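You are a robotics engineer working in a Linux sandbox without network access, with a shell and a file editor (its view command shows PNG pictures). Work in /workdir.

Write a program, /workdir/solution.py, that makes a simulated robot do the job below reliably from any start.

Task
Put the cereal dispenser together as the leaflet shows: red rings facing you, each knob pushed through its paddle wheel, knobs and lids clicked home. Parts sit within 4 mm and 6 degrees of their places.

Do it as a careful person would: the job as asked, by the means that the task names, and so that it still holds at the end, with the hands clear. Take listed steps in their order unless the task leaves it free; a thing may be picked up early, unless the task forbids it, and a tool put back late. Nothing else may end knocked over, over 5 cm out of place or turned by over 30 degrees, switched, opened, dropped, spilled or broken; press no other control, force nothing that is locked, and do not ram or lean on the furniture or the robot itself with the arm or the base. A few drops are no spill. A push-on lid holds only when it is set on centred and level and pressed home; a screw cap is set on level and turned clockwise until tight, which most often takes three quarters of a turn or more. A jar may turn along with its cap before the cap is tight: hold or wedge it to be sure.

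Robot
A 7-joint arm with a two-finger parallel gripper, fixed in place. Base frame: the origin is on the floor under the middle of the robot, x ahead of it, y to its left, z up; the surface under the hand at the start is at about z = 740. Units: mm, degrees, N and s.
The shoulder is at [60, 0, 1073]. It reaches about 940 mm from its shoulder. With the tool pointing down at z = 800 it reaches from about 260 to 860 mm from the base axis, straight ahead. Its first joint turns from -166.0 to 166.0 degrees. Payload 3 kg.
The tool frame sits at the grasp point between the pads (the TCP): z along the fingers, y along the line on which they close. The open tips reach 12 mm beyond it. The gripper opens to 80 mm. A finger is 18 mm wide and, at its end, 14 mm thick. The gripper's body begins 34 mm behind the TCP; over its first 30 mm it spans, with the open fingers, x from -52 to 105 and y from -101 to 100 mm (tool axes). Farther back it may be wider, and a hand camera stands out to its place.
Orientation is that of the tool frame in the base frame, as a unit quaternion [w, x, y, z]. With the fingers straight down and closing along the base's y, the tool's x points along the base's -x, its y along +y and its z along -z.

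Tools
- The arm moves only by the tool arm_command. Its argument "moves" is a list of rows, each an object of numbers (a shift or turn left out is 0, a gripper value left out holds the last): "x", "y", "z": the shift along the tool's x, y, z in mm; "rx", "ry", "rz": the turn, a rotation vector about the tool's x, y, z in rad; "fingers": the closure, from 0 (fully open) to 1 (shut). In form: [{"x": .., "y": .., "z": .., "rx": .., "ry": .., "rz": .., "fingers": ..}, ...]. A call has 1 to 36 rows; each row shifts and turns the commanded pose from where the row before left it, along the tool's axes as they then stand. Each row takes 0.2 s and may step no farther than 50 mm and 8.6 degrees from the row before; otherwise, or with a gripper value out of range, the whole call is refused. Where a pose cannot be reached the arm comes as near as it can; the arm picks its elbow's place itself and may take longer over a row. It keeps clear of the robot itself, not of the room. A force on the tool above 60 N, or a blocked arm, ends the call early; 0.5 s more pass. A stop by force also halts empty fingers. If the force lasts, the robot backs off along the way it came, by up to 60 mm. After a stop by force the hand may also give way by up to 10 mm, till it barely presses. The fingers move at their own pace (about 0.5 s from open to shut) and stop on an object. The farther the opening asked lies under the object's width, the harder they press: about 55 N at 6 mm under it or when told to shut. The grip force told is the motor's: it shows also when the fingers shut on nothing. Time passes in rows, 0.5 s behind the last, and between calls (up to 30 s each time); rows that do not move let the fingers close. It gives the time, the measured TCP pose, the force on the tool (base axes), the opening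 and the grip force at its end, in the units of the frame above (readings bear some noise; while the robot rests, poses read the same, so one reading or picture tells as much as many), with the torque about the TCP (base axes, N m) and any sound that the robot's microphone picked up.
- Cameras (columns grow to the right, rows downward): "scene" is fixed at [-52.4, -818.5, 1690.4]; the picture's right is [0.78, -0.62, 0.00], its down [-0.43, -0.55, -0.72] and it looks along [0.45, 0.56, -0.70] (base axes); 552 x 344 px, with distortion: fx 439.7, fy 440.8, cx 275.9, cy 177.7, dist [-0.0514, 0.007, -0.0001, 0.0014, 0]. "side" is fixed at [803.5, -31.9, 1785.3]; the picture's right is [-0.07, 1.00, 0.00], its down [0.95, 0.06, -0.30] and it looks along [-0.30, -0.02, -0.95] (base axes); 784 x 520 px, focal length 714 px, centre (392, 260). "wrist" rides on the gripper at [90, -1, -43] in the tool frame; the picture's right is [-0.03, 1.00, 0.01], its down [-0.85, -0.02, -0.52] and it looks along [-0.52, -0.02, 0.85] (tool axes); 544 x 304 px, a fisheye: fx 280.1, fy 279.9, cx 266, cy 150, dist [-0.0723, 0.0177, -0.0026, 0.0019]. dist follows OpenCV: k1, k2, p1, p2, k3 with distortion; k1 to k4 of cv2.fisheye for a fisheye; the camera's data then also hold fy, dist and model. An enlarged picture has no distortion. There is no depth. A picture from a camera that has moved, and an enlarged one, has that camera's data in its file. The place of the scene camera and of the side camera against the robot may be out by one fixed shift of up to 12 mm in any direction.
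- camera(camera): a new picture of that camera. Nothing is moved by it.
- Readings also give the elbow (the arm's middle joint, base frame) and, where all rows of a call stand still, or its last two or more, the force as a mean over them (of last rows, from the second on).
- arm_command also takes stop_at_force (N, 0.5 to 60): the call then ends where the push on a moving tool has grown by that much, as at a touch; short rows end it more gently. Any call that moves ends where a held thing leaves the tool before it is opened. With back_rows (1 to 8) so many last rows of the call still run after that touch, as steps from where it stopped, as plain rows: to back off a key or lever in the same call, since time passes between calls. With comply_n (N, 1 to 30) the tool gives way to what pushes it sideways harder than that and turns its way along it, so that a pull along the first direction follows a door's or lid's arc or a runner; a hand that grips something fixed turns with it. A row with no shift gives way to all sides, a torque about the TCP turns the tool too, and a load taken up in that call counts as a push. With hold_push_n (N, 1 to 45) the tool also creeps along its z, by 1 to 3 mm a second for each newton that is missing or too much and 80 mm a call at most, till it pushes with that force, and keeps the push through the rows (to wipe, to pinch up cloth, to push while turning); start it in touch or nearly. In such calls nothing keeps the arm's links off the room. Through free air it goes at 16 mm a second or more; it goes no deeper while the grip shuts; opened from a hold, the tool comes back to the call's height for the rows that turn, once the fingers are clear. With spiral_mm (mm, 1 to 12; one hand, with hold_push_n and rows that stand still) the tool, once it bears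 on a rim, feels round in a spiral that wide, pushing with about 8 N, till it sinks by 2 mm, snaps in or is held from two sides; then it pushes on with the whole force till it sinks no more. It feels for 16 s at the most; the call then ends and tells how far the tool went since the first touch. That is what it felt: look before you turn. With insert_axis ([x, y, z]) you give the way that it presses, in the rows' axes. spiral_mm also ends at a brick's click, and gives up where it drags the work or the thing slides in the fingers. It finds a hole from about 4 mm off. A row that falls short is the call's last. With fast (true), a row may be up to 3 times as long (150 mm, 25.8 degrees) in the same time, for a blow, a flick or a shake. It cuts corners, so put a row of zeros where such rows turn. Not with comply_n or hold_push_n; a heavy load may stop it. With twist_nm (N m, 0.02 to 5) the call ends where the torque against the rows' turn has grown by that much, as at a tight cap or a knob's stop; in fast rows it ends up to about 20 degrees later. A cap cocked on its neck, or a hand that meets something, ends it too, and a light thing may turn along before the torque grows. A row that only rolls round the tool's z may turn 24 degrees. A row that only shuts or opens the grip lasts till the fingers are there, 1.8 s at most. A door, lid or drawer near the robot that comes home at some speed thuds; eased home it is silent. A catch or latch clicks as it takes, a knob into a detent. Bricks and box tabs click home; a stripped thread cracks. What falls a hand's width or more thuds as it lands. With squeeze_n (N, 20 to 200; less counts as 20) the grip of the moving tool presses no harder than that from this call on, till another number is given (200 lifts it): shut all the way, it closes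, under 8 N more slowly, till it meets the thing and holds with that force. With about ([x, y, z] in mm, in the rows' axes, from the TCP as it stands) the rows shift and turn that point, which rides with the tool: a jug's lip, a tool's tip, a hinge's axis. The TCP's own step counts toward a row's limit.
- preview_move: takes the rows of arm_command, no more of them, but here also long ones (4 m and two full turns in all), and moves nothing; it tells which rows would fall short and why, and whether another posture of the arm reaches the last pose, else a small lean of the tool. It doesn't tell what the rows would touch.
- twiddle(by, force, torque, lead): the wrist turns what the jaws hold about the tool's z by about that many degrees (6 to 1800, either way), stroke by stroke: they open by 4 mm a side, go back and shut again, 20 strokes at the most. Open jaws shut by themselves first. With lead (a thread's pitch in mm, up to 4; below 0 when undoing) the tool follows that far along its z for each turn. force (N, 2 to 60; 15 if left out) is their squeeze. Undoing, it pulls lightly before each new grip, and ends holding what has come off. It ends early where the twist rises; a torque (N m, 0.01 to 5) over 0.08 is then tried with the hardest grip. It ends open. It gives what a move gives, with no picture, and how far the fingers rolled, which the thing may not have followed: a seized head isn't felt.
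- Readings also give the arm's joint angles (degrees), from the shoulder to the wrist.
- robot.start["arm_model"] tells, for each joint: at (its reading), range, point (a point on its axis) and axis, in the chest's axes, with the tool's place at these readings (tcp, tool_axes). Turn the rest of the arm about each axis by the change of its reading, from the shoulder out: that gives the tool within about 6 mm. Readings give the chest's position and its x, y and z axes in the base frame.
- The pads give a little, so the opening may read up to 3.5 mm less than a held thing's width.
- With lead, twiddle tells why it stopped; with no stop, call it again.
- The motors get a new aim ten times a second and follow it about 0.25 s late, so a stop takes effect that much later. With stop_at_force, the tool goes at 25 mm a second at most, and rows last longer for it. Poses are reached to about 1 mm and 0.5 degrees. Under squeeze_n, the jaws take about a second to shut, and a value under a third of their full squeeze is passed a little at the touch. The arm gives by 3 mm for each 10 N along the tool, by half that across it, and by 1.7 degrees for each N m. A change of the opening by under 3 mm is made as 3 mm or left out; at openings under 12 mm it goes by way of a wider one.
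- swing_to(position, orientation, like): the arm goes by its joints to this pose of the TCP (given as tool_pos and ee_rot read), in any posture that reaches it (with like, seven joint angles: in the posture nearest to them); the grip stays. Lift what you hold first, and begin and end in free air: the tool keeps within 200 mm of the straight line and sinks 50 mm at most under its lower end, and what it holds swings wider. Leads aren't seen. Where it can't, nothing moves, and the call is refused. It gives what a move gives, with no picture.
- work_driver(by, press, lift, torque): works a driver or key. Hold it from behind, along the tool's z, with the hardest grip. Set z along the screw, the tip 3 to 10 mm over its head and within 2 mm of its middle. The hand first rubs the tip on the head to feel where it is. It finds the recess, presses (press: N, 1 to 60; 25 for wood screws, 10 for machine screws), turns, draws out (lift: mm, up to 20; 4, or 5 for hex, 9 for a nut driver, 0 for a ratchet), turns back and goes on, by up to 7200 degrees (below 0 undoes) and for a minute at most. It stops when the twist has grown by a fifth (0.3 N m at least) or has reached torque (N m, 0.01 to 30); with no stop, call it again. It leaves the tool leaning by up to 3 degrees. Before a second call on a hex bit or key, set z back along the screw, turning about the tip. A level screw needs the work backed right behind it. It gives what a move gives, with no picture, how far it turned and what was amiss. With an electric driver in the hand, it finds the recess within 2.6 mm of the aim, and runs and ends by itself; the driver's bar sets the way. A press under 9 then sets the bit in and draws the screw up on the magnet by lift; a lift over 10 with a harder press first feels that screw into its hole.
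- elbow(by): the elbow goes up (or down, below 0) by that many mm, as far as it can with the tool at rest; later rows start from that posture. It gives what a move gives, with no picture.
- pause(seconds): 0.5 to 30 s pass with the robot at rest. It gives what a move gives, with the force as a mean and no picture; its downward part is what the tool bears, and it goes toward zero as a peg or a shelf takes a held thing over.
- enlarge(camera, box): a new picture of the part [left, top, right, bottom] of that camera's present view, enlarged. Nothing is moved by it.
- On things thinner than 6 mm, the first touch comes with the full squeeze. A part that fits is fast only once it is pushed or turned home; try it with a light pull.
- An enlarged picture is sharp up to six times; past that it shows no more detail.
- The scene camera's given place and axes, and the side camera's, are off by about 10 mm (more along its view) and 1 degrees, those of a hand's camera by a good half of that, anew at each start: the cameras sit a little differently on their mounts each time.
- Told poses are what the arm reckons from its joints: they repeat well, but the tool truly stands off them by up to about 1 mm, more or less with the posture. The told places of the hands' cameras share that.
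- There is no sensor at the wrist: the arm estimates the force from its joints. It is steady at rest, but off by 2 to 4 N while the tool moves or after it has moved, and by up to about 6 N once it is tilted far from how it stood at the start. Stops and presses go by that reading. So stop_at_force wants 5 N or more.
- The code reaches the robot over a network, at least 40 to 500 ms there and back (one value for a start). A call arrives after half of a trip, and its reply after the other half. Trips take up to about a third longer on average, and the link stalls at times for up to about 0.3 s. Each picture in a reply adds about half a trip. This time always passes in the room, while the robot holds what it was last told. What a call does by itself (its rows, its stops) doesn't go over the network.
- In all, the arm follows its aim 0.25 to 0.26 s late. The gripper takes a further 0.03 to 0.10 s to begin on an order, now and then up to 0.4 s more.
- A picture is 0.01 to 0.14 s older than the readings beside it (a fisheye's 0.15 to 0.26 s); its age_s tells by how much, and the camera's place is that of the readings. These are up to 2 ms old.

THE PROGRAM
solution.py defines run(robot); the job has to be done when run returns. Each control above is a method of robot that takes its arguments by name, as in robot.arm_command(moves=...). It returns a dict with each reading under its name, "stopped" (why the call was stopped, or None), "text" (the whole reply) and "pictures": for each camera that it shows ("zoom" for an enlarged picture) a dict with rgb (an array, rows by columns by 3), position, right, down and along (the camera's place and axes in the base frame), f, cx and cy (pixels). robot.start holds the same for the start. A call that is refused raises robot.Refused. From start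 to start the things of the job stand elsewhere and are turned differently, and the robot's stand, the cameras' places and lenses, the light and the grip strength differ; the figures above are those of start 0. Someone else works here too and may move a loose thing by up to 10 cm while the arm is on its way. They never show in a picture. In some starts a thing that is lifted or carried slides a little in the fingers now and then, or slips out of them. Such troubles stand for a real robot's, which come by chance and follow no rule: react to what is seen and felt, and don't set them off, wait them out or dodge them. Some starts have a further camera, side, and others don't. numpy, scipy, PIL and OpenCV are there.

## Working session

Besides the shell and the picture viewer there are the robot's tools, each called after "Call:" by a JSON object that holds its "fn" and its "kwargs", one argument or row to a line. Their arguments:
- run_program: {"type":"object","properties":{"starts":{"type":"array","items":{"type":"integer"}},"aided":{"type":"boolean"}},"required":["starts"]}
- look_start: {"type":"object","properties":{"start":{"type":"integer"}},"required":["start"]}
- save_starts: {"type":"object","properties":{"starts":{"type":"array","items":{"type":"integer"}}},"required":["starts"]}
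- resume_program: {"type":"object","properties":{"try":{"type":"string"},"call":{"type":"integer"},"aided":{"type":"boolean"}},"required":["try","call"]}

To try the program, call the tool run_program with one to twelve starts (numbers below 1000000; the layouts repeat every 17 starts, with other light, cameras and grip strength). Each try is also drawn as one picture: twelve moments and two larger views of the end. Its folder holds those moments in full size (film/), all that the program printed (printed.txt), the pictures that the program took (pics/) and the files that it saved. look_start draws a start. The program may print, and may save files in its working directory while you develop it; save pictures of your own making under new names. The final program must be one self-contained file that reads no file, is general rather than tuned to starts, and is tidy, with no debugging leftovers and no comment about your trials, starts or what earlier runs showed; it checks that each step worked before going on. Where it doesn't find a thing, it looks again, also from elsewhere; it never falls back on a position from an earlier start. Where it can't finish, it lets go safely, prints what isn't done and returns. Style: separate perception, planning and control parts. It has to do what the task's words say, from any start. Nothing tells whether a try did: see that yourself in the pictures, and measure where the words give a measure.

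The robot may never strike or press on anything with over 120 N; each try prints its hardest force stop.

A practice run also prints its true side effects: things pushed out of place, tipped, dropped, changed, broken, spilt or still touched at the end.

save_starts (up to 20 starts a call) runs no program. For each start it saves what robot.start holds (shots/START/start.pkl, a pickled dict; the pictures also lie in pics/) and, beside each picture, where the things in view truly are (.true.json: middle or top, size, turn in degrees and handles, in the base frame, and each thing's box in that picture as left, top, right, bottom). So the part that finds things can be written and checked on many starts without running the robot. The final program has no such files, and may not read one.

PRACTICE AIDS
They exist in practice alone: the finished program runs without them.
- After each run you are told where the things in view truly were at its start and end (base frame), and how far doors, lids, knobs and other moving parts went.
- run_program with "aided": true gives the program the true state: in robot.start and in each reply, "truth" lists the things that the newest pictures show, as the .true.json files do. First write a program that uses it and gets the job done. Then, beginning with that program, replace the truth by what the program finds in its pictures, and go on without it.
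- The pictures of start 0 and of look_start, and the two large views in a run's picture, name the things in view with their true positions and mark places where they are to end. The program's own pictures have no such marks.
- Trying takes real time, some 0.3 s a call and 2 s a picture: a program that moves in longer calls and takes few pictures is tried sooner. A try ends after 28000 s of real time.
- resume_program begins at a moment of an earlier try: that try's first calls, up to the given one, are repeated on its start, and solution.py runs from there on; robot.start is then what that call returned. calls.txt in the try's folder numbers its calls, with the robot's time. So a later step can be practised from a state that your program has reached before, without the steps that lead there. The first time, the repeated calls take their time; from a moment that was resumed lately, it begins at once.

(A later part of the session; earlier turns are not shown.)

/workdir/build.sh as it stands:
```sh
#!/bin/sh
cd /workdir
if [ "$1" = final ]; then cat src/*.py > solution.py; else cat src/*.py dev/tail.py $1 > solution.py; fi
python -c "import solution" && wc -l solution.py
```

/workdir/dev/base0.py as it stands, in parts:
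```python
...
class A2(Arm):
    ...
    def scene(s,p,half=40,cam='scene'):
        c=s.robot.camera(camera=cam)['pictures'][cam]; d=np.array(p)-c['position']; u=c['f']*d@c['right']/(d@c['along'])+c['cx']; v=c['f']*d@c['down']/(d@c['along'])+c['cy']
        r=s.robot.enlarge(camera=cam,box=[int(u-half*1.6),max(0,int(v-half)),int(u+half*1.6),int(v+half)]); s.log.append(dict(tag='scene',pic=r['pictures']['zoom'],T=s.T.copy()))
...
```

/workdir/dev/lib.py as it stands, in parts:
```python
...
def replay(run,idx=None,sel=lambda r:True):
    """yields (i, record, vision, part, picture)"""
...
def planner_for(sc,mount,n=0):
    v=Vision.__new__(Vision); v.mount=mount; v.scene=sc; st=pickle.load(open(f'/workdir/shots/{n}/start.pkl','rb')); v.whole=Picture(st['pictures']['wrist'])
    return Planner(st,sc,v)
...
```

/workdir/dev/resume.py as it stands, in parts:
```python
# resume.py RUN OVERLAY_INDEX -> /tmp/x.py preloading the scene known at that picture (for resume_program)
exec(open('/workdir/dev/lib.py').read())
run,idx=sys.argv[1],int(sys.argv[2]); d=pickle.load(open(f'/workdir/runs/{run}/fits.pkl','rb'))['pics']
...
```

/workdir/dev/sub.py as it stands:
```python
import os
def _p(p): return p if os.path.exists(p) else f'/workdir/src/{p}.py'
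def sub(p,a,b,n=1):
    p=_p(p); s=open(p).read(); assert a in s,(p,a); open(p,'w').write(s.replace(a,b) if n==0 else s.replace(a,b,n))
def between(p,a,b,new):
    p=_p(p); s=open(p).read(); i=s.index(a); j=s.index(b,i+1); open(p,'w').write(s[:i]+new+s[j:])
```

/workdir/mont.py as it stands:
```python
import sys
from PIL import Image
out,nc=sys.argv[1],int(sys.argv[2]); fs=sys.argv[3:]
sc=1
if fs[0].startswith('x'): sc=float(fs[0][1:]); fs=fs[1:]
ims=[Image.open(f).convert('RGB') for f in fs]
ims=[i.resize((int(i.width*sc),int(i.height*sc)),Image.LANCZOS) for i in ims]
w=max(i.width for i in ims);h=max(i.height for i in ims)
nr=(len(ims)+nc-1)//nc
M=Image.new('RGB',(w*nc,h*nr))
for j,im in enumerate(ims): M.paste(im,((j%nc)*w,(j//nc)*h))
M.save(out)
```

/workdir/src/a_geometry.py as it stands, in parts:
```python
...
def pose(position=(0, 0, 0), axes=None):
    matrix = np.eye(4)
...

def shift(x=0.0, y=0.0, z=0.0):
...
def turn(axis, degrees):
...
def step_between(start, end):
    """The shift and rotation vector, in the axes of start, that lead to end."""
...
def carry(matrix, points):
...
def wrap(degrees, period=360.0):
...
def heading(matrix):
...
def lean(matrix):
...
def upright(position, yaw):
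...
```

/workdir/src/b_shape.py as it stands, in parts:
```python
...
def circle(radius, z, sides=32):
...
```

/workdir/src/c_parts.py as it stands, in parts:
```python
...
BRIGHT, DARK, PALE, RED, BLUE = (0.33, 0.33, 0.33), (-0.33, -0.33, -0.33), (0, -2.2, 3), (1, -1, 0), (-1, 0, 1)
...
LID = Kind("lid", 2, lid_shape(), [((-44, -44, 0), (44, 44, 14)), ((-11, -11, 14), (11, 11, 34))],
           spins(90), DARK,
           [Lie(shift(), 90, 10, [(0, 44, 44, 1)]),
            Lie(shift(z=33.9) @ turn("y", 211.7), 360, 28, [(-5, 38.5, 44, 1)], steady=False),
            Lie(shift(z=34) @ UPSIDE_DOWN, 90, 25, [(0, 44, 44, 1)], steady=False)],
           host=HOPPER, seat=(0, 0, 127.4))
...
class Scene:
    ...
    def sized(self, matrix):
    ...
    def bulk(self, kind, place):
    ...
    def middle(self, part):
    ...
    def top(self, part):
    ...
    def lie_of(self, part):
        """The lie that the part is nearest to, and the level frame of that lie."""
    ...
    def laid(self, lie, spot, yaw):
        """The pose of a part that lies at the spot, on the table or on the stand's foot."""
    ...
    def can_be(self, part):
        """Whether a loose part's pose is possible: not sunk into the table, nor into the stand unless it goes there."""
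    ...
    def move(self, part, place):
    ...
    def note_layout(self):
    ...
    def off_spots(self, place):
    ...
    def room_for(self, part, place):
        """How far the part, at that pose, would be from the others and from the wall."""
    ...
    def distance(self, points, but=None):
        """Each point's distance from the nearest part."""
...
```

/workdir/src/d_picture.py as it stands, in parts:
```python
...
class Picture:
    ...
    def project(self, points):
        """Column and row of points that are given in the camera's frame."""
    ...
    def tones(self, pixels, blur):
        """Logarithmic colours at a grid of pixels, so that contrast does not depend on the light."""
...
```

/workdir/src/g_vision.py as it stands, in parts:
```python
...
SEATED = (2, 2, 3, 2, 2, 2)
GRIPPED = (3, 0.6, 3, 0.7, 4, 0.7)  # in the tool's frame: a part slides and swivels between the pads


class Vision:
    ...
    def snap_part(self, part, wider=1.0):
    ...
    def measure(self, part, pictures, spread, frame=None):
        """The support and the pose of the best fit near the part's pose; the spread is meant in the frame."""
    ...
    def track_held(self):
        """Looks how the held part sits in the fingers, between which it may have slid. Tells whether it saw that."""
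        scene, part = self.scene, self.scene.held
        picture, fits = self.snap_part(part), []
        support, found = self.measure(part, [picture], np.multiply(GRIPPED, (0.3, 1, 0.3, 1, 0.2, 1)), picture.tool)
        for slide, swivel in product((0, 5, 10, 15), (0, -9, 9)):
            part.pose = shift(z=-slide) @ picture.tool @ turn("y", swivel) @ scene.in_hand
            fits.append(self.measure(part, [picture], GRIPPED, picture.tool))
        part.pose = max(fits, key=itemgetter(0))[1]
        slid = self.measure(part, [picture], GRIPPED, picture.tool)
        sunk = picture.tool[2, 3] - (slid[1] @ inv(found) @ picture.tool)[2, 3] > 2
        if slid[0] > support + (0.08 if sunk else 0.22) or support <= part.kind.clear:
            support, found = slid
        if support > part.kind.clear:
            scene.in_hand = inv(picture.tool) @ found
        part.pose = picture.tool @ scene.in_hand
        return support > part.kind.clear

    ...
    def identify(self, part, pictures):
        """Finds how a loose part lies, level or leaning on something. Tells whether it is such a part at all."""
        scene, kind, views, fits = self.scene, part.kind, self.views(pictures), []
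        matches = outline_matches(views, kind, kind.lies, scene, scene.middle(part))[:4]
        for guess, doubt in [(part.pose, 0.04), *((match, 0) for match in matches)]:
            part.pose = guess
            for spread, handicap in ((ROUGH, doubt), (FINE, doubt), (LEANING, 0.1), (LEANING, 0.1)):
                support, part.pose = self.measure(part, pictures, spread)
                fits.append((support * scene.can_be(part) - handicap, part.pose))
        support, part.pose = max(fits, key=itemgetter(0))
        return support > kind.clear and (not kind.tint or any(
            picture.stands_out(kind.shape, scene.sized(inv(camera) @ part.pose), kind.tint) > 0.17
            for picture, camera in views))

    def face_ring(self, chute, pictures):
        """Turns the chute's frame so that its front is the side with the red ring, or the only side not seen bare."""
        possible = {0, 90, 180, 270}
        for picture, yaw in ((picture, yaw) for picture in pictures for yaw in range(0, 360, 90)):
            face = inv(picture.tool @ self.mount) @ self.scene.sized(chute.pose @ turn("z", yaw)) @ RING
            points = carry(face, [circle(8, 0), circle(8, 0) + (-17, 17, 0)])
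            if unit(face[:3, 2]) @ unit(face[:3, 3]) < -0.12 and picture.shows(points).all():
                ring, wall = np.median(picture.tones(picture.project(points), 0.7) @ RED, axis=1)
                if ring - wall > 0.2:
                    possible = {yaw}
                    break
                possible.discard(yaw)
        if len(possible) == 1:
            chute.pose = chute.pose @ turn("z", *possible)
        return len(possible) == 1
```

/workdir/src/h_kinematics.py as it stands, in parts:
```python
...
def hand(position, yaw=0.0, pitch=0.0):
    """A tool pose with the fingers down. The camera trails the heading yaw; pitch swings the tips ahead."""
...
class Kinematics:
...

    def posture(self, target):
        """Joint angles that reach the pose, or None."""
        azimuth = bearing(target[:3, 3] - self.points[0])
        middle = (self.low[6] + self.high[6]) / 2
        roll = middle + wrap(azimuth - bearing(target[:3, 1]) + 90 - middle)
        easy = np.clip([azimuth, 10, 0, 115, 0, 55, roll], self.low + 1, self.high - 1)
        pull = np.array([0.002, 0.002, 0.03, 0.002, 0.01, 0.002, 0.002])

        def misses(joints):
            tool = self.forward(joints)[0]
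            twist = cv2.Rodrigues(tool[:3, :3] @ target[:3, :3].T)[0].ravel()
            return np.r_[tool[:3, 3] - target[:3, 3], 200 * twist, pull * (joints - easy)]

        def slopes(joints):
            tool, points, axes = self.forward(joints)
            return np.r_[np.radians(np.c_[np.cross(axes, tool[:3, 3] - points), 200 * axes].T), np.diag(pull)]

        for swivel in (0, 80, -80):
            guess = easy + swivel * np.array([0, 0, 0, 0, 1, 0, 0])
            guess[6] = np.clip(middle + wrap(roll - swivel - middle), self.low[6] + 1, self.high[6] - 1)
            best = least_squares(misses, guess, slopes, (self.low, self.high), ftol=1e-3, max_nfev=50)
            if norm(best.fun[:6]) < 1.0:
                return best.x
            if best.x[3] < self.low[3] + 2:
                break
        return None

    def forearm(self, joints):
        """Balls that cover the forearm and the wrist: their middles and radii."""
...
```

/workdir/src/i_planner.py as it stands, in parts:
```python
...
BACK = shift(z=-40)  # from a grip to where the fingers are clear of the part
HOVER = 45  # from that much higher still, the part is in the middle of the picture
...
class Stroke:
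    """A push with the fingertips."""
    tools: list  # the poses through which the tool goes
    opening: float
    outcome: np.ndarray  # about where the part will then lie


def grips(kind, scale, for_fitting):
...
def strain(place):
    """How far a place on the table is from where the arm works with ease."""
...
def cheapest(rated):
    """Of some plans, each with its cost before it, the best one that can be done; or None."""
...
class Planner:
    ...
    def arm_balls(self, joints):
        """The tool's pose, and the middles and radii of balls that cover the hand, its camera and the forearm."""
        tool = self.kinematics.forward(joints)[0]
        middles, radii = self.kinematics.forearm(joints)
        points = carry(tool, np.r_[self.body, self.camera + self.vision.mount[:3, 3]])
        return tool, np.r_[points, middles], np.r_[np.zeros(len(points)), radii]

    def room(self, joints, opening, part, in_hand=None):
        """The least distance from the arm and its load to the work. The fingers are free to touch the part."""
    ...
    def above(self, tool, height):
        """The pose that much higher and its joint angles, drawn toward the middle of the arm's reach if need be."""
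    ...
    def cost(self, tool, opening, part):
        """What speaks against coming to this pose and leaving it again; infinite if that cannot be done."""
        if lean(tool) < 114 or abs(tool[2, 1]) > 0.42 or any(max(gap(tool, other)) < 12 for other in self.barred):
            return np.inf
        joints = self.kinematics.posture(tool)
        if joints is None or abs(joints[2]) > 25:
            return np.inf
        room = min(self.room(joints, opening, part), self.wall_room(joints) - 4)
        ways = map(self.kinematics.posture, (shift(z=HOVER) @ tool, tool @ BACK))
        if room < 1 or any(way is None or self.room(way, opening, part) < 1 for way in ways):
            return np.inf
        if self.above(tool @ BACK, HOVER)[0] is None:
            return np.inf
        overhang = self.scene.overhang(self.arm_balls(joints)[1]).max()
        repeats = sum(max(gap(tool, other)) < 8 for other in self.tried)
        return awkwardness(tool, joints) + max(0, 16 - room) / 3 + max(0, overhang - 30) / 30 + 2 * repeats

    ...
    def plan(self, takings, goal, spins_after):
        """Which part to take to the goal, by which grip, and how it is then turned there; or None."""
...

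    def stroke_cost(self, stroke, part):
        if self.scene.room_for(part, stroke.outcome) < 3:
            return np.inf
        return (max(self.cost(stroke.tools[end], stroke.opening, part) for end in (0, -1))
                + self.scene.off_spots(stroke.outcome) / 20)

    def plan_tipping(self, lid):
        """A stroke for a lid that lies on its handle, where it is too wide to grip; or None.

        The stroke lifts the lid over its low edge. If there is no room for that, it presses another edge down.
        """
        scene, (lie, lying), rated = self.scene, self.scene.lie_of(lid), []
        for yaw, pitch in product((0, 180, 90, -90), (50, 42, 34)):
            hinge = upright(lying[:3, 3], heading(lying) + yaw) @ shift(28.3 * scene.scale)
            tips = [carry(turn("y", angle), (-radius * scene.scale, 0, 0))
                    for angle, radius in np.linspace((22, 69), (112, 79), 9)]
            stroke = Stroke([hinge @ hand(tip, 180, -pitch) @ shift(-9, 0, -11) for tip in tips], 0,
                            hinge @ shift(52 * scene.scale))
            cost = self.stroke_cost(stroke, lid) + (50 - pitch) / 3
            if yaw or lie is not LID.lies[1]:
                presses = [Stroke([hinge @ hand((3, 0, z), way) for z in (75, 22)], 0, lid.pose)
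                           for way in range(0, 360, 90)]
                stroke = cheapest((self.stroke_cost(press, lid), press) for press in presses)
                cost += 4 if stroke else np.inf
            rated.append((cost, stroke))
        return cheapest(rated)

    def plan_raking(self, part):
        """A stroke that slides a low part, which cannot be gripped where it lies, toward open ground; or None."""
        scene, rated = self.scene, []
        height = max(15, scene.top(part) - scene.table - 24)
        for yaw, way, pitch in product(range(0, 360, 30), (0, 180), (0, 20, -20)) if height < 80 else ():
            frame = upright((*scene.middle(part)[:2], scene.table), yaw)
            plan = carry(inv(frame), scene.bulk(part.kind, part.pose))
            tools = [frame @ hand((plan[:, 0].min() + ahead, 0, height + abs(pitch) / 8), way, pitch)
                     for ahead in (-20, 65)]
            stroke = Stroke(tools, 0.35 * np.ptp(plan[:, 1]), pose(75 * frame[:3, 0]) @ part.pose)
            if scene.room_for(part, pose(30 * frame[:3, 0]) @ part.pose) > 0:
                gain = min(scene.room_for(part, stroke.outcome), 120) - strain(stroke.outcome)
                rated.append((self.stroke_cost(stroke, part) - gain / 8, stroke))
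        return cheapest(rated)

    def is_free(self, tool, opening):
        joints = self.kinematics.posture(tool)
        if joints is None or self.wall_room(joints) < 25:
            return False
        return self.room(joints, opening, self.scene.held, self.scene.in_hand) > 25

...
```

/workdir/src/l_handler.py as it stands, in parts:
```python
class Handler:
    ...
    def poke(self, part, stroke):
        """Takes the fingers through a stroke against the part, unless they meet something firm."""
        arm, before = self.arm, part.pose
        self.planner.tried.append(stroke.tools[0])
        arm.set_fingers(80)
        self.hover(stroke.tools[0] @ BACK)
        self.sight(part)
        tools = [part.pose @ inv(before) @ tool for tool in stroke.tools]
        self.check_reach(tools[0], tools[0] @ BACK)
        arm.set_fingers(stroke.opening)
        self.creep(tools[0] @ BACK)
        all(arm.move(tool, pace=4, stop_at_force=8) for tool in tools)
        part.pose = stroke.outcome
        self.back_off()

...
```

```bash
cd /workdir && cat > /tmp/e.py <<'EOF'
exec(open('/workdir/dev/sub.py').read())
sub('h_kinematics', '''    def posture(self, target):
        """Joint angles that reach the pose, or None."""''', '''    def posture(self, target, near=None):
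        """Joint angles that reach the pose, plain ones or such as are near to some given ones; or None."""''')
sub('h_kinematics', '''        easy = np.clip([azimuth, 10, 0, 115, 0, 55, roll], self.low + 1, self.high - 1)
''', '''        easy = np.clip([azimuth, 10, 0, 115, 0, 55, roll] if near is None else near, self.low + 1, self.high - 1)
''')
sub('h_kinematics', 'wrap(roll - swivel - middle)', 'wrap(easy[6] - swivel - middle)')
EOF
python /tmp/e.py; cat > /tmp/t2.py <<'EOF'
exec(open('/workdir/dev/lib.py').read())
_,r,v,part,p=next(replay('040_start119',idx=[154])); sc=scene=v.scene
sc.spots=[upright((x,y,740),0) for x,y in ((596,-340),(425,-343),(417,-48),(365,-230),(290,-316))]
for xy,h in (((520.5,-288.8),-100.5),((575,-303),-121)):
  part.pose=sc.laid(LID.lies[1],np.array(xy),h);  sc.note_layout(); pl=planner_for(sc,v.mount)
  if h>-110:
    s=pl.plan_raking(part); T=s.tools[-1]; q=pl.kinematics.posture(T); print(T[:3,3],q,pl.room(q,30,part),pl.kinematics.posture(s.tools[0]))
    for d in (15,24,34,42):
        q2=pl.kinematics.posture(T,q*[1,1,0,1,1,1,1]+[0,0,d,0,0,0,0]); print(q2,pl.room(q2,30,part))
  height = max(15, scene.top(part) - scene.table - 24); print('height',height)
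  for yaw in range(0,360,30):
    o=[]
    for way,pitch in product((0,180),(0,20,-20)):
        frame = upright((*scene.middle(part)[:2], scene.table), yaw); plan = carry(inv(frame), scene.bulk(part.kind, part.pose))
        tools = [frame @ hand((plan[:, 0].min() + ahead, 0, height + abs(pitch) / 8), way, pitch) for ahead in (-20, 65)]
        o.append('/'.join(f'{pl.cost(T,30,part):.0f}' for T in tools))
    print(yaw,round(sc.room_for(part,pose(75*frame[:3,0])@part.pose)),*o)
EOF
python /tmp/t2.py; grep -c 'leant' runs/0[34]*/log.txt | grep -v ':0'; grep -h 'fetch/pick arm_c stop8' runs/040*/log.txt | grep -o 'q3=.*' | tr '\n' ' '
```

```text
[ 535.07 -282.81  776.05] [ -60.22   34.97   22.97  133.77  -18.71   -1.59 -204.  ] 11.581269466306907 [ -71.67   30.6    24.07  145.2   -30.89   -7.13 -200.87]
[ -60.22   34.98   22.97  133.77  -18.73   -1.58 -203.99] 11.586939896901853
[ -60.29   35.     22.98  133.75  -19.02   -1.57 -203.76] 11.58936426600224
[ -60.81   35.17   23.08  133.55  -21.64   -1.43 -201.61] 11.593307295657205
[ -62.4    35.73   23.53  132.88  -28.96   -0.9  -195.65] 11.595892741470356
height 33.4155023887846
0 32 1/inf 7/inf 3/inf 3/inf 4/inf 6/7
30 0 3/4 7/inf 5/inf 3/inf inf/inf 8/inf
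60 0 4/4 8/inf 7/inf 3/inf 6/inf 7/inf
90 0 7/3 8/inf 8/inf 4/inf 5/inf 5/inf
120 6 inf/5 8/inf 8/inf inf/3 5/inf 5/inf
150 23 inf/inf inf/inf inf/inf inf/inf inf/inf inf/inf
180 46 inf/6 inf/inf inf/6 inf/4 inf/inf inf/inf
210 76 inf/6 inf/inf inf/inf inf/2 inf/inf inf/inf
240 97 inf/inf inf/inf inf/8 inf/4 inf/9 inf/inf
270 99 inf/5 inf/inf inf/5 inf/7 inf/8 inf/inf
300 85 inf/4 inf/inf inf/inf inf/6 inf/inf inf/inf
330 58 3/inf 1/inf inf/inf 5/inf inf/inf 3/inf
height 33.4155023887846
0 30 1/inf inf/inf inf/inf 4/inf inf/inf inf/inf
30 3 4/inf 7/inf inf/inf 4/inf inf/inf 8/inf
60 0 inf/inf 8/inf inf/inf inf/inf inf/inf 6/inf
90 0 8/inf 9/inf 9/inf 6/inf 8/inf 6/inf
120 0 inf/inf 8/inf inf/inf inf/inf inf/inf 5/inf
150 16 inf/inf inf/inf inf/inf inf/inf inf/inf inf/inf
180 43 inf/inf inf/inf inf/inf inf/inf inf/inf inf/inf
210 68 inf/inf inf/inf inf/inf inf/inf inf/inf inf/inf
240 90 inf/inf inf/inf inf/5 inf/inf inf/7 inf/inf
270 96 inf/inf inf/inf inf/7 inf/inf inf/8 inf/inf
300 83 inf/inf inf/inf inf/inf inf/inf inf/inf inf/inf
330 56 inf/inf inf/inf inf/inf inf/inf inf/inf inf/inf
runs/044_start119/log.txt:2
q3=119  q3=24  q3=21  q3=-18  q3=-143  q3=-18  q3=32  q3=-31  q3=-133  
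```

```bash
cd /workdir && cp old/src_040/h_kinematics.py src/ && cat > /tmp/e.py <<'EOF'
exec(open('/workdir/dev/sub.py').read())
sub('i_planner', '''    outcome: np.ndarray  # about where the part will then lie
''', '''    outcome: np.ndarray  # about where the part will then lie
    drag: np.ndarray = None  # the way along which the tips then draw the part that they bear on
''')
sub('i_planner', '''        if self.above(tool @ BACK, HOVER)[0] is None:
            return np.inf
''', '''        middles, radii = self.kinematics.forearm(joints)
        wander = 3 * (abs(joints[2]) - 6)  # an elbow that stands aside drifts farther in straight moves
        if (self.scene.distance(middles, part) - radii).min() < wander or self.above(tool @ BACK, HOVER)[0] is None:
            return np.inf
''')
between('i_planner', '    def plan_raking', '    def is_free', '''    def plan_dragging(self, part):
        """A stroke that bears on a low part, which cannot be gripped where it lies, and draws it into the open."""
        def demerit(drag):
            place = pose(drag) @ part.pose
            if any(scene.room_for(part, pose(share * drag) @ part.pose) <= 0 for share in (0.4, 0.7, 1)):
                return np.inf
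            return (strain(place) - min(scene.room_for(part, place), 140) + scene.off_spots(place) / 2) / 8

        scene, rated = self.scene, []
        middle, top = scene.middle(part), scene.top(part)
        drags = sorted(((demerit(drag), drag) for drag in circle(90, 0, 16)), key=itemgetter(0))[:3]
        for yaw, pitch in product(range(0, 360, 30), (0, 15, -15)) if top < scene.table + 100 else ():
            tools = [hand((*middle[:2], z), yaw, pitch) for z in (top + 20, max(scene.table + 14, middle[2] + 5))]
            if (cost := self.cost(tools[1], 0, part)) < np.inf:
                rated += [(worth + max(cost, self.cost(pose(drag) @ tools[1], 0, part)),
                           Stroke(tools, 0, pose(drag) @ part.pose, drag)) for worth, drag in drags]
        return cheapest(rated)

''')
sub('l_handler', '''        part.pose = stroke.outcome
''', '''        if stroke.drag is not None:
            arm.move(pose(stroke.drag) @ arm.aim, pace=3, hold_push_n=7)
        part.pose = stroke.outcome
''')
EOF
python /tmp/e.py; ./build.sh /tmp/x.py
```

```text
2010 solution.py
```

Call:
{"fn": "resume_program", "kwargs": {
  "try": "040_start119",
  "call": 676
}}

```text
start 119: the program ran to its end; ended at 1396 s after 48 calls; force stops 0; side effects: none; picture: runs/045_start119/film.png
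truly, at the start (base frame, mm): dispenser stand middle [599.0, -103.0, 798.0], turned -96.0 degrees; crumb tray middle [417.0, -48.0, 749.0], turned 81.0 degrees; chute middle [417.0, 179.0, 770.0], turned -95.0 degrees; paddle wheel middle [549.0, 245.0, 770.0], turned 87.0 degrees; clear hopper middle [658.0, 156.0, 808.0], turned -23.0 degrees; chute middle [461.0, 256.0, 770.0], turned -74.0 degrees; paddle wheel middle [544.0, 165.0, 770.0], turned 87.0 degrees; clear hopper middle [669.0, 302.0, 808.0], turned 43.0 degrees; wing knob middle [389.0, -242.0, 748.0], turned -118.0 degrees; square lid middle [595.0, -339.0, 757.0], turned -96.0 degrees; wing knob middle [317.0, -316.0, 748.0], turned -92.0 degrees; square lid middle [425.0, -343.0, 757.0], turned -105.0 degrees; wheel rest middle [547.0, 205.0, 746.0], turned -93.0 degrees
truly, at the end (base frame, mm): dispenser stand middle [599.0, -103.0, 798.0], turned -96.0 degrees; crumb tray middle [589.0, -100.0, 765.0], turned 84.0 degrees; chute middle [596.0, -160.0, 865.0], turned -96.0 degrees; paddle wheel middle [608.0, -47.0, 882.0], turned 83.0 degrees; clear hopper middle [596.0, -159.0, 956.0], turned -6.0 degrees; chute middle [607.0, -47.0, 865.0], turned -97.0 degrees; paddle wheel middle [597.0, -160.0, 882.0], turned 84.0 degrees; clear hopper middle [606.0, -47.0, 956.0], turned -97.0 degrees; wing knob middle [589.0, -45.0, 882.0], turned -97.0 degrees; square lid middle [521.0, -280.0, 759.0], turned -101.0 degrees; wing knob middle [578.0, -158.0, 882.0], turned -96.0 degrees; square lid middle [606.0, -47.0, 1033.0], turned -7.0 degrees
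Not done: lid (right).
uteError: 'Planner' object has no attribute 'plan_raking'. Did you mean: 'plan_dragging'?
```

```bash
cd /workdir && grep -n 'poke arm_c [sh]\|^!!\|id lid True\|stopped\|thud\|snap\| o[0-9]* lid sup 0.[5-9]' runs/045_start119/log.txt | head -40 | cut -c1-165
```

```text
22:    o5 lid sup 0.60 [-0.  0. -0. -0. -0.  0.] at [ 520.4 -289.4  774.8] 79.5
23:   id lid True lie 1 lean 0 floor 1
```

```bash
cd /workdir && sed -i 's/plan_raking/plan_dragging/' src/m_job.py && ./build.sh /tmp/x.py
```

```text
2010 solution.py
```

Call:
{"fn": "resume_program", "kwargs": {
  "try": "040_start119",
  "call": 676
}}

```text
start 119: the program ran to its end; ended at 2066 s after 365 calls; force stops 0; side effects: none; picture: runs/046_start119/film.png
truly, at the start (base frame, mm): dispenser stand middle [599.0, -103.0, 798.0], turned -96.0 degrees; crumb tray middle [417.0, -48.0, 749.0], turned 81.0 degrees; chute middle [417.0, 179.0, 770.0], turned -95.0 degrees; paddle wheel middle [549.0, 245.0, 770.0], turned 87.0 degrees; clear hopper middle [658.0, 156.0, 808.0], turned -23.0 degrees; chute middle [461.0, 256.0, 770.0], turned -74.0 degrees; paddle wheel middle [544.0, 165.0, 770.0], turned 87.0 degrees; clear hopper middle [669.0, 302.0, 808.0], turned 43.0 degrees; wing knob middle [389.0, -242.0, 748.0], turned -118.0 degrees; square lid middle [595.0, -339.0, 757.0], turned -96.0 degrees; wing knob middle [317.0, -316.0, 748.0], turned -92.0 degrees; square lid middle [425.0, -343.0, 757.0], turned -105.0 degrees; wheel rest middle [547.0, 205.0, 746.0], turned -93.0 degrees
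truly, at the end (base frame, mm): dispenser stand middle [599.0, -103.0, 798.0], turned -96.0 degrees; crumb tray middle [589.0, -100.0, 765.0], turned 84.0 degrees; chute middle [596.0, -160.0, 865.0], turned -96.0 degrees; paddle wheel middle [608.0, -47.0, 882.0], turned 83.0 degrees; clear hopper middle [597.0, -159.0, 956.0], turned -6.0 degrees; chute middle [607.0, -47.0, 865.0], turned -97.0 degrees; paddle wheel middle [597.0, -160.0, 882.0], turned 84.0 degrees; clear hopper middle [606.0, -47.0, 956.0], turned -97.0 degrees; wing knob middle [589.0, -45.0, 882.0], turned -97.0 degrees; square lid middle [597.0, -159.0, 1033.0], turned 174.0 degrees; wing knob middle [578.0, -158.0, 882.0], turned -96.0 degrees; square lid middle [606.0, -47.0, 1033.0], turned -7.0 degrees
Setback: the lid is not where it was put.
Setback: the lid is not where it was.
The dispenser is put together.
```

```bash
cd /workdir && grep -n 'poke arm_c [sh]\|^!!\|id lid True\|stopped\|thud\|snap\| o[0-9]* lid sup 0.[5-9]' runs/046_start119/log.txt | head -44 | cut -c1-150 | sed 's/rearrange.poke arm_c//'
```

```text
22:    o5 lid sup 0.60 [ 0. -0.  0. -0. -0. -0.] at [ 520.6 -289.3  774.7] 79.6
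23:   id lid True lie 1 lean 0 floor 0
28:    o6 lid sup 0.70 [-0.5 -0.5  1.   0.   0.  -0. ] at [ 520.1 -289.1  773.6] 79.6
31:  54 t1410  stop8 [521.5, -283.5, 817.0] F [-0.2, 0.2, 2.0] w 0.0  
32:  55 t1412  stop8 [522.3, -283.5, 796.2] F [0.6, -0.1, 2.3] w 0.0  stopped in row 8: the force on the tool changed by as much a
33:  56 t1419  hold7 [457.9, -347.3, 752.0] F [2.0, 2.0, 3.5] w 0.0  
39:    o8 lid sup 0.63 [ 0.  0.  0.  0.  0. -0.] at [ 520.1 -290.7  774.7] 79.7
40:   id lid True lie 1 lean 0 floor 0
43:    o10 lid sup 0.60 [ 0. -0.  0. -0. -0. -0.] at [ 519.9 -290.9  774.9] 79.6
44:   id lid True lie 1 lean 0 floor 1
48:    o11 lid sup 0.69 [-0.4 -0.2  0.8  0.  -0.  -0. ] at [ 519.7 -290.8  774. ] 79.6
51:  80 t1469  stop8 [520.9, -285.5, 817.4] F [-0.6, 0.3, 2.1] w 0.0  
52:  81 t1472  stop8 [521.6, -284.4, 796.9] F [0.0, 0.8, 1.4] w 0.0  stopped in row 8: the force on the tool changed by as much as
53:  82 t1479  hold7 [457.6, -349.9, 753.2] F [1.3, 0.6, 0.9] w 0.0  
59:    o13 lid sup 0.59 [ 0. -0.  0. -0. -0.  0.] at [ 518.3 -293.7  775.2] 79.8
60:   id lid True lie 1 lean 0 floor 1
63:    o15 lid sup 0.61 [ 0.  0.  0.  0. -0. -0.] at [ 518.5 -294.4  774.7] 79.6
64:   id lid True lie 1 lean 0 floor 0
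68:    o16 lid sup 0.68 [-0.1 -0.1  0.8  0.  -0.  -0. ] at [ 518.4 -294.   773.9] 79.7
71:  106 t1528  stop8 [519.9, -288.3, 816.9] F [-1.2, 0.1, 1.4] w 0.0  
72:  107 t1531  stop8 [519.7, -288.4, 796.7] F [0.4, -0.4, 1.7] w 0.0  stopped in row 8: the force on the tool changed by as much 
73:  108 t1538  hold7 [455.0, -350.6, 753.9] F [0.2, 0.6, 0.5] w 0.0  
79:    o18 lid sup 0.62 [ 0.  0.  0. -0. -0.  0.] at [ 518.5 -294.   774.6] 79.6
80:   id lid True lie 1 lean 0 floor 0
83:    o20 lid sup 0.60 [ 0. -0.  0.  0. -0. -0.] at [ 518.6 -294.3  774.9] 79.6
84:   id lid True lie 1 lean 0 floor 1
88:    o21 lid sup 0.68 [-0.5 -0.1  1.   0.   0.  -0.1] at [ 518.5 -294.2  773.8] 79.6
91:  132 t1588  stop8 [520.1, -288.3, 817.4] F [0.2, -0.3, 1.5] w 0.0  
92:  133 t1590  stop8 [519.9, -288.4, 798.0] F [-0.3, -0.4, 2.0] w 0.0  stopped in row 7: the force on the tool changed by as much
93:  134 t1597  hold7 [457.1, -351.9, 751.9] F [3.1, 2.0, 3.4] w 0.0  
99:    o23 lid sup 0.62 [ 0.  0.  0. -0.  0.  0.] at [ 518.8 -294.2  774.6] 79.5
100:   id lid True lie 1 lean 0 floor 0
103:    o25 lid sup 0.61 [ 0. -0.  0. -0.  0.  0.] at [ 518.6 -294.2  774.7] 79.4
104:   id lid True lie 1 lean 0 floor 0
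108:    o26 lid sup 0.67 [-0.4 -0.   0.6  0.   0.  -0. ] at [ 518.6 -294.3  774. ] 79.5
111:  158 t1646  stop8 [519.8, -288.3, 817.3] F [1.6, -1.2, 0.8] w 0.0  
112:  159 t1649  stop8 [519.7, -288.5, 797.6] F [0.6, -0.1, 1.6] w 0.0  stopped in row 8: the force on the tool changed by as much
113:  160 t1656  hold7 [456.5, -352.8, 753.4] F [0.9, 0.4, 0.3] w 0.0  
119:    o28 lid sup 0.61 [ 0. -0.  0. -0.  0.  0.] at [ 518.7 -293.9  774.7] 79.4
120:   id lid True lie 1 lean 0 floor 0
123:    o30 lid sup 0.60 [-0. -0. -0.  0.  0. -0.] at [ 518.7 -294.3  774.9] 79.3
124:   id lid True lie 1 lean 0 floor 1
128:    o31 lid sup 0.68 [-0.4 -0.5  1.   0.   0.  -0. ] at [ 518.3 -294.   773.8] 79.3
131:  184 t1705  stop8 [519.9, -288.2, 817.6] F [0.8, -0.4, 1.2] w 0.0  
```

```bash
cd /workdir && grep -n 'poke arm_c [sh]\|^!!\|thud\|snap\| o[0-9]* lid sup' runs/046_start119/log.txt | awk -F: '$1>130' | head -42 | cut -c1-125 | sed 's/rearrange.poke arm_c//;s/\[[^]]*\] at//'
```

```text
131:  184 t1705  stop8 [519.9, -288.2, 817.6] F [0.8, -0.4, 1.2] w 0.0  
132:  185 t1708  stop8 [520.4, -288.4, 797.7] F [1.0, -0.9, 1.5] w 0.0  stopped in row 8: the force on th
133:  186 t1715  hold7 [458.4, -352.7, 751.9] F [3.4, 2.3, 3.5] w 0.0  
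139:    o33 lid sup 0.44  [ 502.9 -277.7  775.7] -10.5
141:!! SETBACK fetch/rearrange the lid is not where it was put
151:    o37 lid sup 0.60  [ 518.6 -280.5  775.1] -100.1
157:    o38 lid sup 0.67  [ 518.2 -280.5  774.2] -100.2
160:  220 t1781  stop8 [518.3, -281.0, 794.4] F [-0.5, -0.1, 0.2] w 0.0  
161:  221 t1782  stop8 [519.0, -280.6, 786.0] F [0.0, -1.2, 1.0] w 0.0  stopped in row 4: the force on th
162:  222 t1789  hold7 [455.9, -344.7, 786.0] F [0.9, 1.9, 7.0] w 0.0  
167:    o40 lid sup 0.58  [ 455.9 -344.   774.4] -100.1
171:    o41 lid sup 0.67  [ 455.3 -344.   773.4] -100.1
174:  238 t1821  stop8 [460.4, -313.1, 814.4] F [-0.4, -0.5, 0.8] w 0.0  
175:  239 t1824  stop8 [459.9, -313.2, 785.3] F [0.8, -0.5, 0.6] w 0.0  stopped in row 10: the force on t
180:    o43 lid sup 0.58  [ 453.5 -353.6  774.4] -99.1
184:    o44 lid sup 0.67  [ 453.1 -353.5  773.5] -99.1
187:  255 t1854  stop8 [458.5, -322.5, 814.1] F [0.3, -1.8, 1.6] w 0.0  
188:  256 t1858  stop8 [458.6, -322.3, 775.4] F [0.4, 0.4, 1.2] w 0.0  stopped in row 12: the force on th
193:    o46 lid sup 0.61  [ 454.6 -348.3  774.7] -98.9
197:    o47 lid sup 0.64  [ 454.2 -348.7  773.2] -98.8
200:  272 t1888  stop8 [447.4, -397.8, 767.6] F [-0.3, -1.9, 1.5] w 0.0  
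201:  273 t1889  stop8 [447.2, -393.0, 780.7] F [-1.4, -1.5, -0.1] w 0.0  
202:  274 t1891  stop8 [448.6, -385.4, 792.2] F [-1.1, -1.9, -1.3] w 0.0  
203:  275 t1893  stop8 [450.3, -375.4, 802.2] F [-0.8, -3.3, -1.7] w 0.0  
204:  276 t1895  stop8 [452.4, -363.1, 810.8] F [-0.4, -2.8, 0.3] w 0.0  
205:  277 t1896  stop8 [453.7, -350.0, 816.7] F [-0.8, -1.9, -1.3] w 0.0  
206:  278 t1898  stop8 [456.5, -335.5, 819.5] F [-0.6, -2.7, -0.3] w 0.0  
207:  279 t1900  stop8 [458.8, -320.1, 819.2] F [-0.7, -3.0, 0.2] w 0.0  
208:  280 t1902  stop8 [461.5, -305.4, 816.8] F [-1.2, -2.8, -0.1] w 0.0  
214:    o49 lid sup 0.59  [ 467.9 -262.4  740.7] -9.4
218:    o50 lid sup 0.79  [ 467.3 -262.1  740.5] -9.4
221:    o51 lid sup 0.79  [ 467.4 -262.   740.8] -9.4
230:!! SETBACK bring/sight the lid is not where it was
248:    o60 lid sup 0.68  [ 469.  -262.9  741. ] 72.5
254:    o61 lid sup 0.64  [ 468.4 -262.4  740.4] 72.4
257:    o62 lid sup 0.63  [ 468.5 -262.5  740.3] 72.4
273:  356 t2053 fit_lid/press_home arm_c stop13 [597.3, -159.2, 1042.9] F [0.2, -0.4, 1.8] w 22.0  heard: snap | stopped in r
```

```bash
cd /workdir && cat > /tmp/e.py <<'EOF'
exec(open('/workdir/dev/sub.py').read())
between('i_planner', '    def plan_tipping', '    def plan_dragging', '''    def plan_tipping(self, lid):
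        """A stroke for a lid that lies on its handle, where it is too wide to grip; or None.

        A tilted lid is lifted over its low edge. Without room for that it is pressed level, from where it can be
        dragged away or pressed down at a better edge.
        """
        def pressing(frame, ahead, height):
            ways = [Stroke([frame @ hand((ahead * scene.scale, 0, z), yaw) for z in (75, height * scene.scale + 13)],
                           0, lid.pose) for yaw in range(0, 360, 90)]
            return cheapest((self.cost(way.tools[-1], 0, lid), way) for way in ways)

        scene, (lie, lying) = self.scene, self.scene.lie_of(lid)
        tilted = lie is LID.lies[1]
        levelling = pressing(lying, -20, 34) if tilted else None
        rated = [(30, levelling)]
        for yaw, pitch in product((0, 180, 90, -90), (50, 42, 34)):
            floor = upright(lying[:3, 3], heading(lying) + yaw)
            hinge = floor @ shift(28.3 * scene.scale)
            tips = [carry(turn("y", angle), (-radius * scene.scale, 0, 0))
                    for angle, radius in np.linspace((22, 69), (112, 79), 9)]
            lift = Stroke([hinge @ hand(tip, 180, -pitch) @ shift(-9, 0, -11) for tip in tips], 0,
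                          hinge @ shift(55 * scene.scale))
            stroke = pressing(floor, 30, 14) if not tilted else levelling if yaw else lift
            if stroke and scene.room_for(lid, lift.outcome) > 3:
                cost = max(self.cost(lift.tools[end], 0, lid) for end in (0, -1)) + (50 - pitch) / 3
                rated.append((cost + scene.off_spots(lift.outcome) / 20 + 5 * (stroke is not lift), stroke))
        return cheapest(rated)

''')
between('i_planner', '    def stroke_cost', '    def plan_tipping', '')
sub('l_handler', 'all(arm.move(tool, pace=4, stop_at_force=8) for tool in tools)', 'all(arm.move(tool, pace=2.5, stop_at_force=18) for tool in tools)')
EOF
python /tmp/e.py; sed -n 222,230p runs/046_start119/log.txt | cut -c1-140;  python mont.py /tmp/m.png 3 x0.55 runs/046_start119/o05[234].jpg
```

```text
  299 t1935 fetch/pick arm_c stop8 [467.3, -262.4, 768.7] F [1.1, -0.8, 1.3] w 33.7  
  300 t1936 fetch/pick arm_c  [467.2, -262.4, 768.8] F [1.1, -0.7, 1.3] w 21.8  
  301 t1938 pick/back_off arm_c  [466.8, -261.9, 813.5] F [0.9, -0.2, -1.8] w 21.8  
  302 t1941 bring/travel arm_c  [465.9, -262.1, 1054.2] F [0.6, -0.9, -1.3] w 21.8  
  303 t1943 travel/swing swing  [632.8, -159.9, 1139.9] F [0.1, -0.8, -0.9] w 21.8  
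    o52 hopper sup 0.66 [-0.8  0.5  0.8  0.   0.  -0.4] at [ 596.5 -159.3  888.8] -6.1
    o53 lid* sup 0.18 [-1.   0.4 -0.4 -0.6 -0.   0.6] at [ 633.5 -159.7 1112.2] -6.0
    o54 lid* sup 0.43 [  4.6  -0.4   0.2   0.7 -14.   -0.7] at [ 634.5 -161.1 1112.4] -4.7
!! SETBACK bring/sight the lid is not where it was
```

View /tmp/m.png

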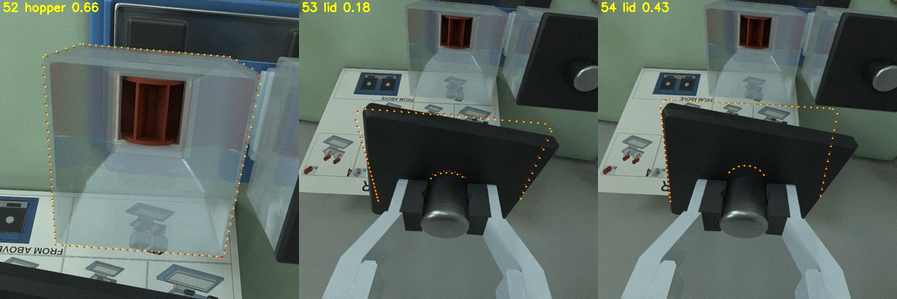

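```bash
cd /workdir && cat > /tmp/e.py <<'EOF'
exec(open('/workdir/dev/sub.py').read())
sub('g_vision', '''swivels between the pads
''', '''swivels between the pads
TWIRLED = (3, 0.6, 3, 2, 4, 6)  # a lid also spins about its round handle
''')
sub('g_vision', '''        picture, fits = self.snap_part(part), []
        support, found = self.measure(part, [picture], np.multiply(GRIPPED, (0.3, 1, 0.3, 1, 0.2, 1)), picture.tool)
''', '''        picture, fits, spread = self.snap_part(part), [], TWIRLED if part.kind is LID else GRIPPED
        support, found = self.measure(part, [picture], np.multiply(GRIPPED, (0.3, 1, 0.3, 1, 0.2, 1)), picture.tool)
''')
sub('g_vision', '[picture], GRIPPED, picture.tool)', '[picture], spread, picture.tool)', 0)
EOF
python /tmp/e.py; cat > /tmp/t3.py <<'EOF'
exec(open('/workdir/dev/lib.py').read())
import os
for run in ['046_start119','040_start131','040_start135','040_start128']:
  for i,r,v,part,p in replay(run,sel=lambda r:r['held'] and r['kind']=='lid' and r['spread'][0]<1):
    sc=v.scene; sc.held=part; sc.in_hand=h=inv(p.tool)@r['pose']; v.snap_part=lambda part:p
    ok=v.track_held(); print(run[-3:],i,ok,round(r['sup'],2),step_between(np.eye(4),sc.in_hand@inv(h)).round(1),round(v.measure(part,[p],(.01,.01,0,0,0,0))[0],2))
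EOF
python /tmp/t3.py; ./build.sh /tmp/x.py
```

```text
119 53 True 0.18 [-0.5 -0.5 -2.1 -0.7  1.1  7.6] 0.74
119 55 True 0.17 [-0.4 -0.  -2.6 -0.2  0.5  8. ] 0.83
119 64 True 0.82 [-0.2 -0.2 -0.1  0.1  0.2 -0.1] 0.82
119 66 True 0.8 [ 0.4 -0.1 -0.4 -0.1  0.  -0. ] 0.8
131 100 True 0.8 [-1.2  0.1 -0.3  0.1 -0.1 -0.3] 0.8
131 102 True 0.8 [-0.1 -0.   0.1 -0.   0.1  0.2] 0.8
131 113 True 0.81 [-0.6  0.2  0.1  0.  -0.1 -0.4] 0.81
131 115 True 0.8 [-0.  -0.   0.  -0.   0.3  0.1] 0.8
135 91 True 0.83 [-0.4 -0.1  0.5 -0.1  0.2 -0.1] 0.83
135 93 True 0.86 [-0.3  0.1 -0.1 -0.2 -0.   0.1] 0.86
135 98 True 0.77 [-0.9  1.8 -1.4  0.3  0.   0.4] 0.77
135 100 True 0.76 [-0.4  0.3 -0.5  0.2  0.4  0.2] 0.77
128 91 True 0.73 [-0.7 -0.3  0.1  0.1  0.1 -0. ] 0.73
128 93 True 0.82 [-0.6 -0.1  0.4  0.2 -0.2  0. ] 0.82
128 98 True 0.8 [-0.4 -0.   0.3  0.   0.1 -0.3] 0.8
128 100 True 0.83 [-0.2 -0.   0.1  0.1 -0.1  0.1] 0.83
2012 solution.py
```

Call:
{"fn": "resume_program", "kwargs": {
  "try": "040_start119",
  "call": 676
}}

```text
start 119: the program ran to its end; ended at 1812 s after 254 calls; force stops 0; side effects: none; picture: runs/047_start119/film.png
truly, at the start (base frame, mm): dispenser stand middle [599.0, -103.0, 798.0], turned -96.0 degrees; crumb tray middle [417.0, -48.0, 749.0], turned 81.0 degrees; chute middle [417.0, 179.0, 770.0], turned -95.0 degrees; paddle wheel middle [549.0, 245.0, 770.0], turned 87.0 degrees; clear hopper middle [658.0, 156.0, 808.0], turned -23.0 degrees; chute middle [461.0, 256.0, 770.0], turned -74.0 degrees; paddle wheel middle [544.0, 165.0, 770.0], turned 87.0 degrees; clear hopper middle [669.0, 302.0, 808.0], turned 43.0 degrees; wing knob middle [389.0, -242.0, 748.0], turned -118.0 degrees; square lid middle [595.0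, -339.0, 757.0], turned -96.0 degrees; wing knob middle [317.0, -316.0, 748.0], turned -92.0 degrees; square lid middle [425.0, -343.0, 757.0], turned -105.0 degrees; wheel rest middle [547.0, 205.0, 746.0], turned -93.0 degrees
truly, at the end (base frame, mm): dispenser stand middle [599.0, -103.0, 798.0], turned -96.0 degrees; crumb tray middle [589.0, -100.0, 765.0], turned 84.0 degrees; chute middle [596.0, -160.0, 865.0], turned -96.0 degrees; paddle wheel middle [608.0, -47.0, 882.0], turned 83.0 degrees; clear hopper middle [596.0, -159.0, 956.0], turned -6.0 degrees; chute middle [607.0, -47.0, 865.0], turned -97.0 degrees; paddle wheel middle [597.0, -160.0, 882.0], turned 84.0 degrees; clear hopper middle [606.0, -47.0, 956.0], turned -97.0 degrees; wing knob middle [589.0, -45.0, 882.0], turned -97.0 degrees; square lid middle [505.0, -247.0, 757.0], turned -102.0 degrees; wing knob middle [578.0, -158.0, 882.0], turned -96.0 degrees; square lid middle [606.0, -47.0, 1033.0], turned -7.0 degrees
Setback: the fingers missed the lid.
Setback: the fingers missed the lid.
Setback: the fingers missed the lid.
Setback: the fingers missed the lid.
Setback: the fingers missed the lid.
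Setback: the fingers missed the lid.
Setback: the fingers missed the lid.
Not done: lid (right).
```

```bash
cd /workdir && grep -n 'poke arm_c [sh]\|^!!\|thud\|snap\|id lid True' runs/047_start119/log.txt | head -32 | cut -c1-125 | sed 's/rearrange.poke arm_c//;s/\[[^]]*\] at//'
```

```text
23:   id lid True lie 1 lean 0 floor 0
30:  53 t1406  stop18 [524.6, -268.4, 814.9] F [-0.2, -0.7, 2.2] w 0.0  
31:  54 t1409  stop18 [524.4, -268.1, 787.2] F [0.2, 0.0, 1.7] w 0.0  
38:   id lid True lie 0 lean 1 floor 16
48:!! SETBACK fetch/pick the fingers missed the lid
61:   id lid True lie 0 lean 1 floor 15
72:!! SETBACK fetch/pick the fingers missed the lid
85:   id lid True lie 0 lean 1 floor 15
95:!! SETBACK fetch/pick the fingers missed the lid
107:   id lid True lie 0 lean 1 floor 15
118:!! SETBACK fetch/pick the fingers missed the lid
131:   id lid True lie 0 lean 1 floor 15
141:!! SETBACK fetch/pick the fingers missed the lid
153:   id lid True lie 0 lean 1 floor 15
163:!! SETBACK fetch/pick the fingers missed the lid
175:   id lid True lie 0 lean 1 floor 15
186:!! SETBACK fetch/pick the fingers missed the lid
```

```bash
cd /workdir && sed -n 37,48p runs/047_start119/log.txt | cut -c1-140;  python mont.py /tmp/m.png 3 x0.55 runs/047_start119/o00[789].jpg
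```

```text
    o8 lid sup 0.66 [-0. -0.  0.  0.  0. -0.] at [ 523.4 -270.7  755.7] 77.9
   id lid True lie 0 lean 1 floor 16
  64 t1431 fetch/pick arm_c  [434.4, -265.6, 1031.2] F [0.7, 0.9, 0.4] w 79.9  
  65 t1434 travel/swing swing  [523.9, -270.9, 1017.8] F [0.3, -1.2, 1.2] w 79.9  
  66 t1440 hover/travel arm_c stop12 [524.2, -271.9, 868.1] F [-0.2, 1.2, 2.5] w 79.9  
    o9 lid sup 0.70 [ 0.8 -0.8 -1.7  0.   0.   0.1] at [ 524.4 -270.1  754. ] 78.0
  70 t1444 fetch/pick arm_c  [524.1, -271.8, 868.2] F [0.0, 1.1, 2.7] w 33.1  
  71 t1447 pick/creep arm_c stop8 [524.0, -270.5, 821.4] F [0.1, -0.2, 0.8] w 33.1  
    o10 lid sup 0.65 [ 0.2 -0.   1.1 -0.  -0.  -0.1] at [ 524.4 -269.9  755. ] 77.9
  74 t1453 fetch/pick arm_c stop8 [524.5, -270.6, 786.1] F [0.5, -0.9, 1.7] w 33.1  stopped in row 13: the force on the tool changed by as m
  75 t1454 fetch/pick arm_c  [524.5, -270.5, 786.2] F [0.2, -0.8, 1.4] w 0.0  
!! SETBACK fetch/pick the fingers missed the lid
```

View /tmp/m.png

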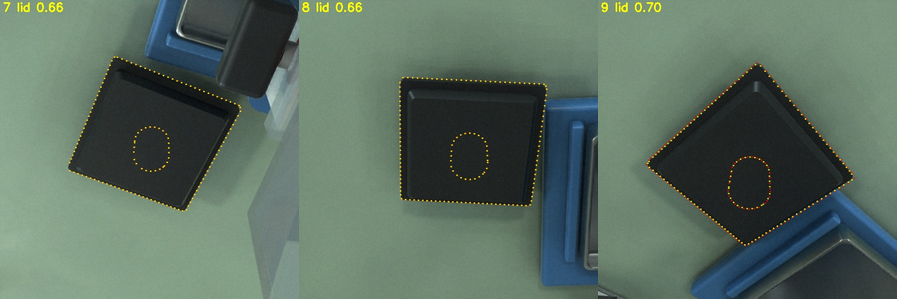

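```bash
cd /workdir && cat > /tmp/t4.py <<'EOF'
exec(open('/workdir/dev/lib.py').read())
import os
for run in sorted(glob.glob('runs/03[36]*')+glob.glob('runs/040*')+['runs/047_start119']):
    run=os.path.basename(run); o=[]
    for i,r,v,part,p in replay(run,sel=lambda r:r['kind']=='lid' and 'confirm' in r['where'] and r['sup']>.5):
        spots = carry(v.scene.sized(r['found']), [circle(6, 34), circle(34, 14)])
        h,pl=np.median(p.tones(p.project(carry(inv(p.tool@v.mount), spots)), 0.7) @ BRIGHT,axis=1); o.append(h-pl)
    if o: print(f'{run[9:]}:{min(o):.2f}/{max(o):.2f}',end=' ')
EOF
python /tmp/t4.py
```

```text
35:0.52/0.61 36:0.55/0.67 38:0.47/0.61 39:0.16/0.78 40:0.52/0.58 41:0.55/0.67 43:0.57/0.71 45:0.57/0.63 46:0.51/0.77 54:0.48/0.61 102:0.50/0.73 105:0.55/0.63 108:0.59/0.63 109:0.49/0.59 110:0.53/0.65 112:0.25/0.73 115:0.54/0.62 116:0.61/0.66 117:0.50/0.84 118:0.50/0.82 119:0.54/0.69 120:0.58/0.65 121:0.52/0.70 123:0.57/0.64 124:0.55/0.61 128:0.52/0.87 130:0.48/0.59 131:0.49/0.83 134:0.48/0.78 135:0.52/0.75 119:-0.35/0.02 
```

```bash
cd /workdir && cat > /tmp/e.py <<'EOF'
exec(open('/workdir/dev/sub.py').read())
sub('g_vision', '''                fits.append((support * scene.can_be(part) - handicap, part.pose))
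''', '''                possible = scene.can_be(part) and not (kind is LID and self.lacks_handle(part, views))
                fits.append((support * possible - handicap, part.pose))
''')
sub('g_vision', '''    def face_ring(''', '''    def lacks_handle(self, lid, views):
        """Whether the lid's pose has its shiny handle on top although no view shows it there."""
        spots = carry(self.scene.sized(lid.pose), [circle(6, 34), circle(34, 14)])
        tones = (np.median(picture.tones(picture.project(carry(inv(camera), spots)), 0.7) @ BRIGHT, axis=1)
                 for picture, camera in views)
        return lean(lid.pose) < 90 and all(handle - plate < 0.22 for handle, plate in tones)

    def face_ring(''')
EOF
python /tmp/e.py; ./build.sh /tmp/x.py
```

```text
2020 solution.py
```

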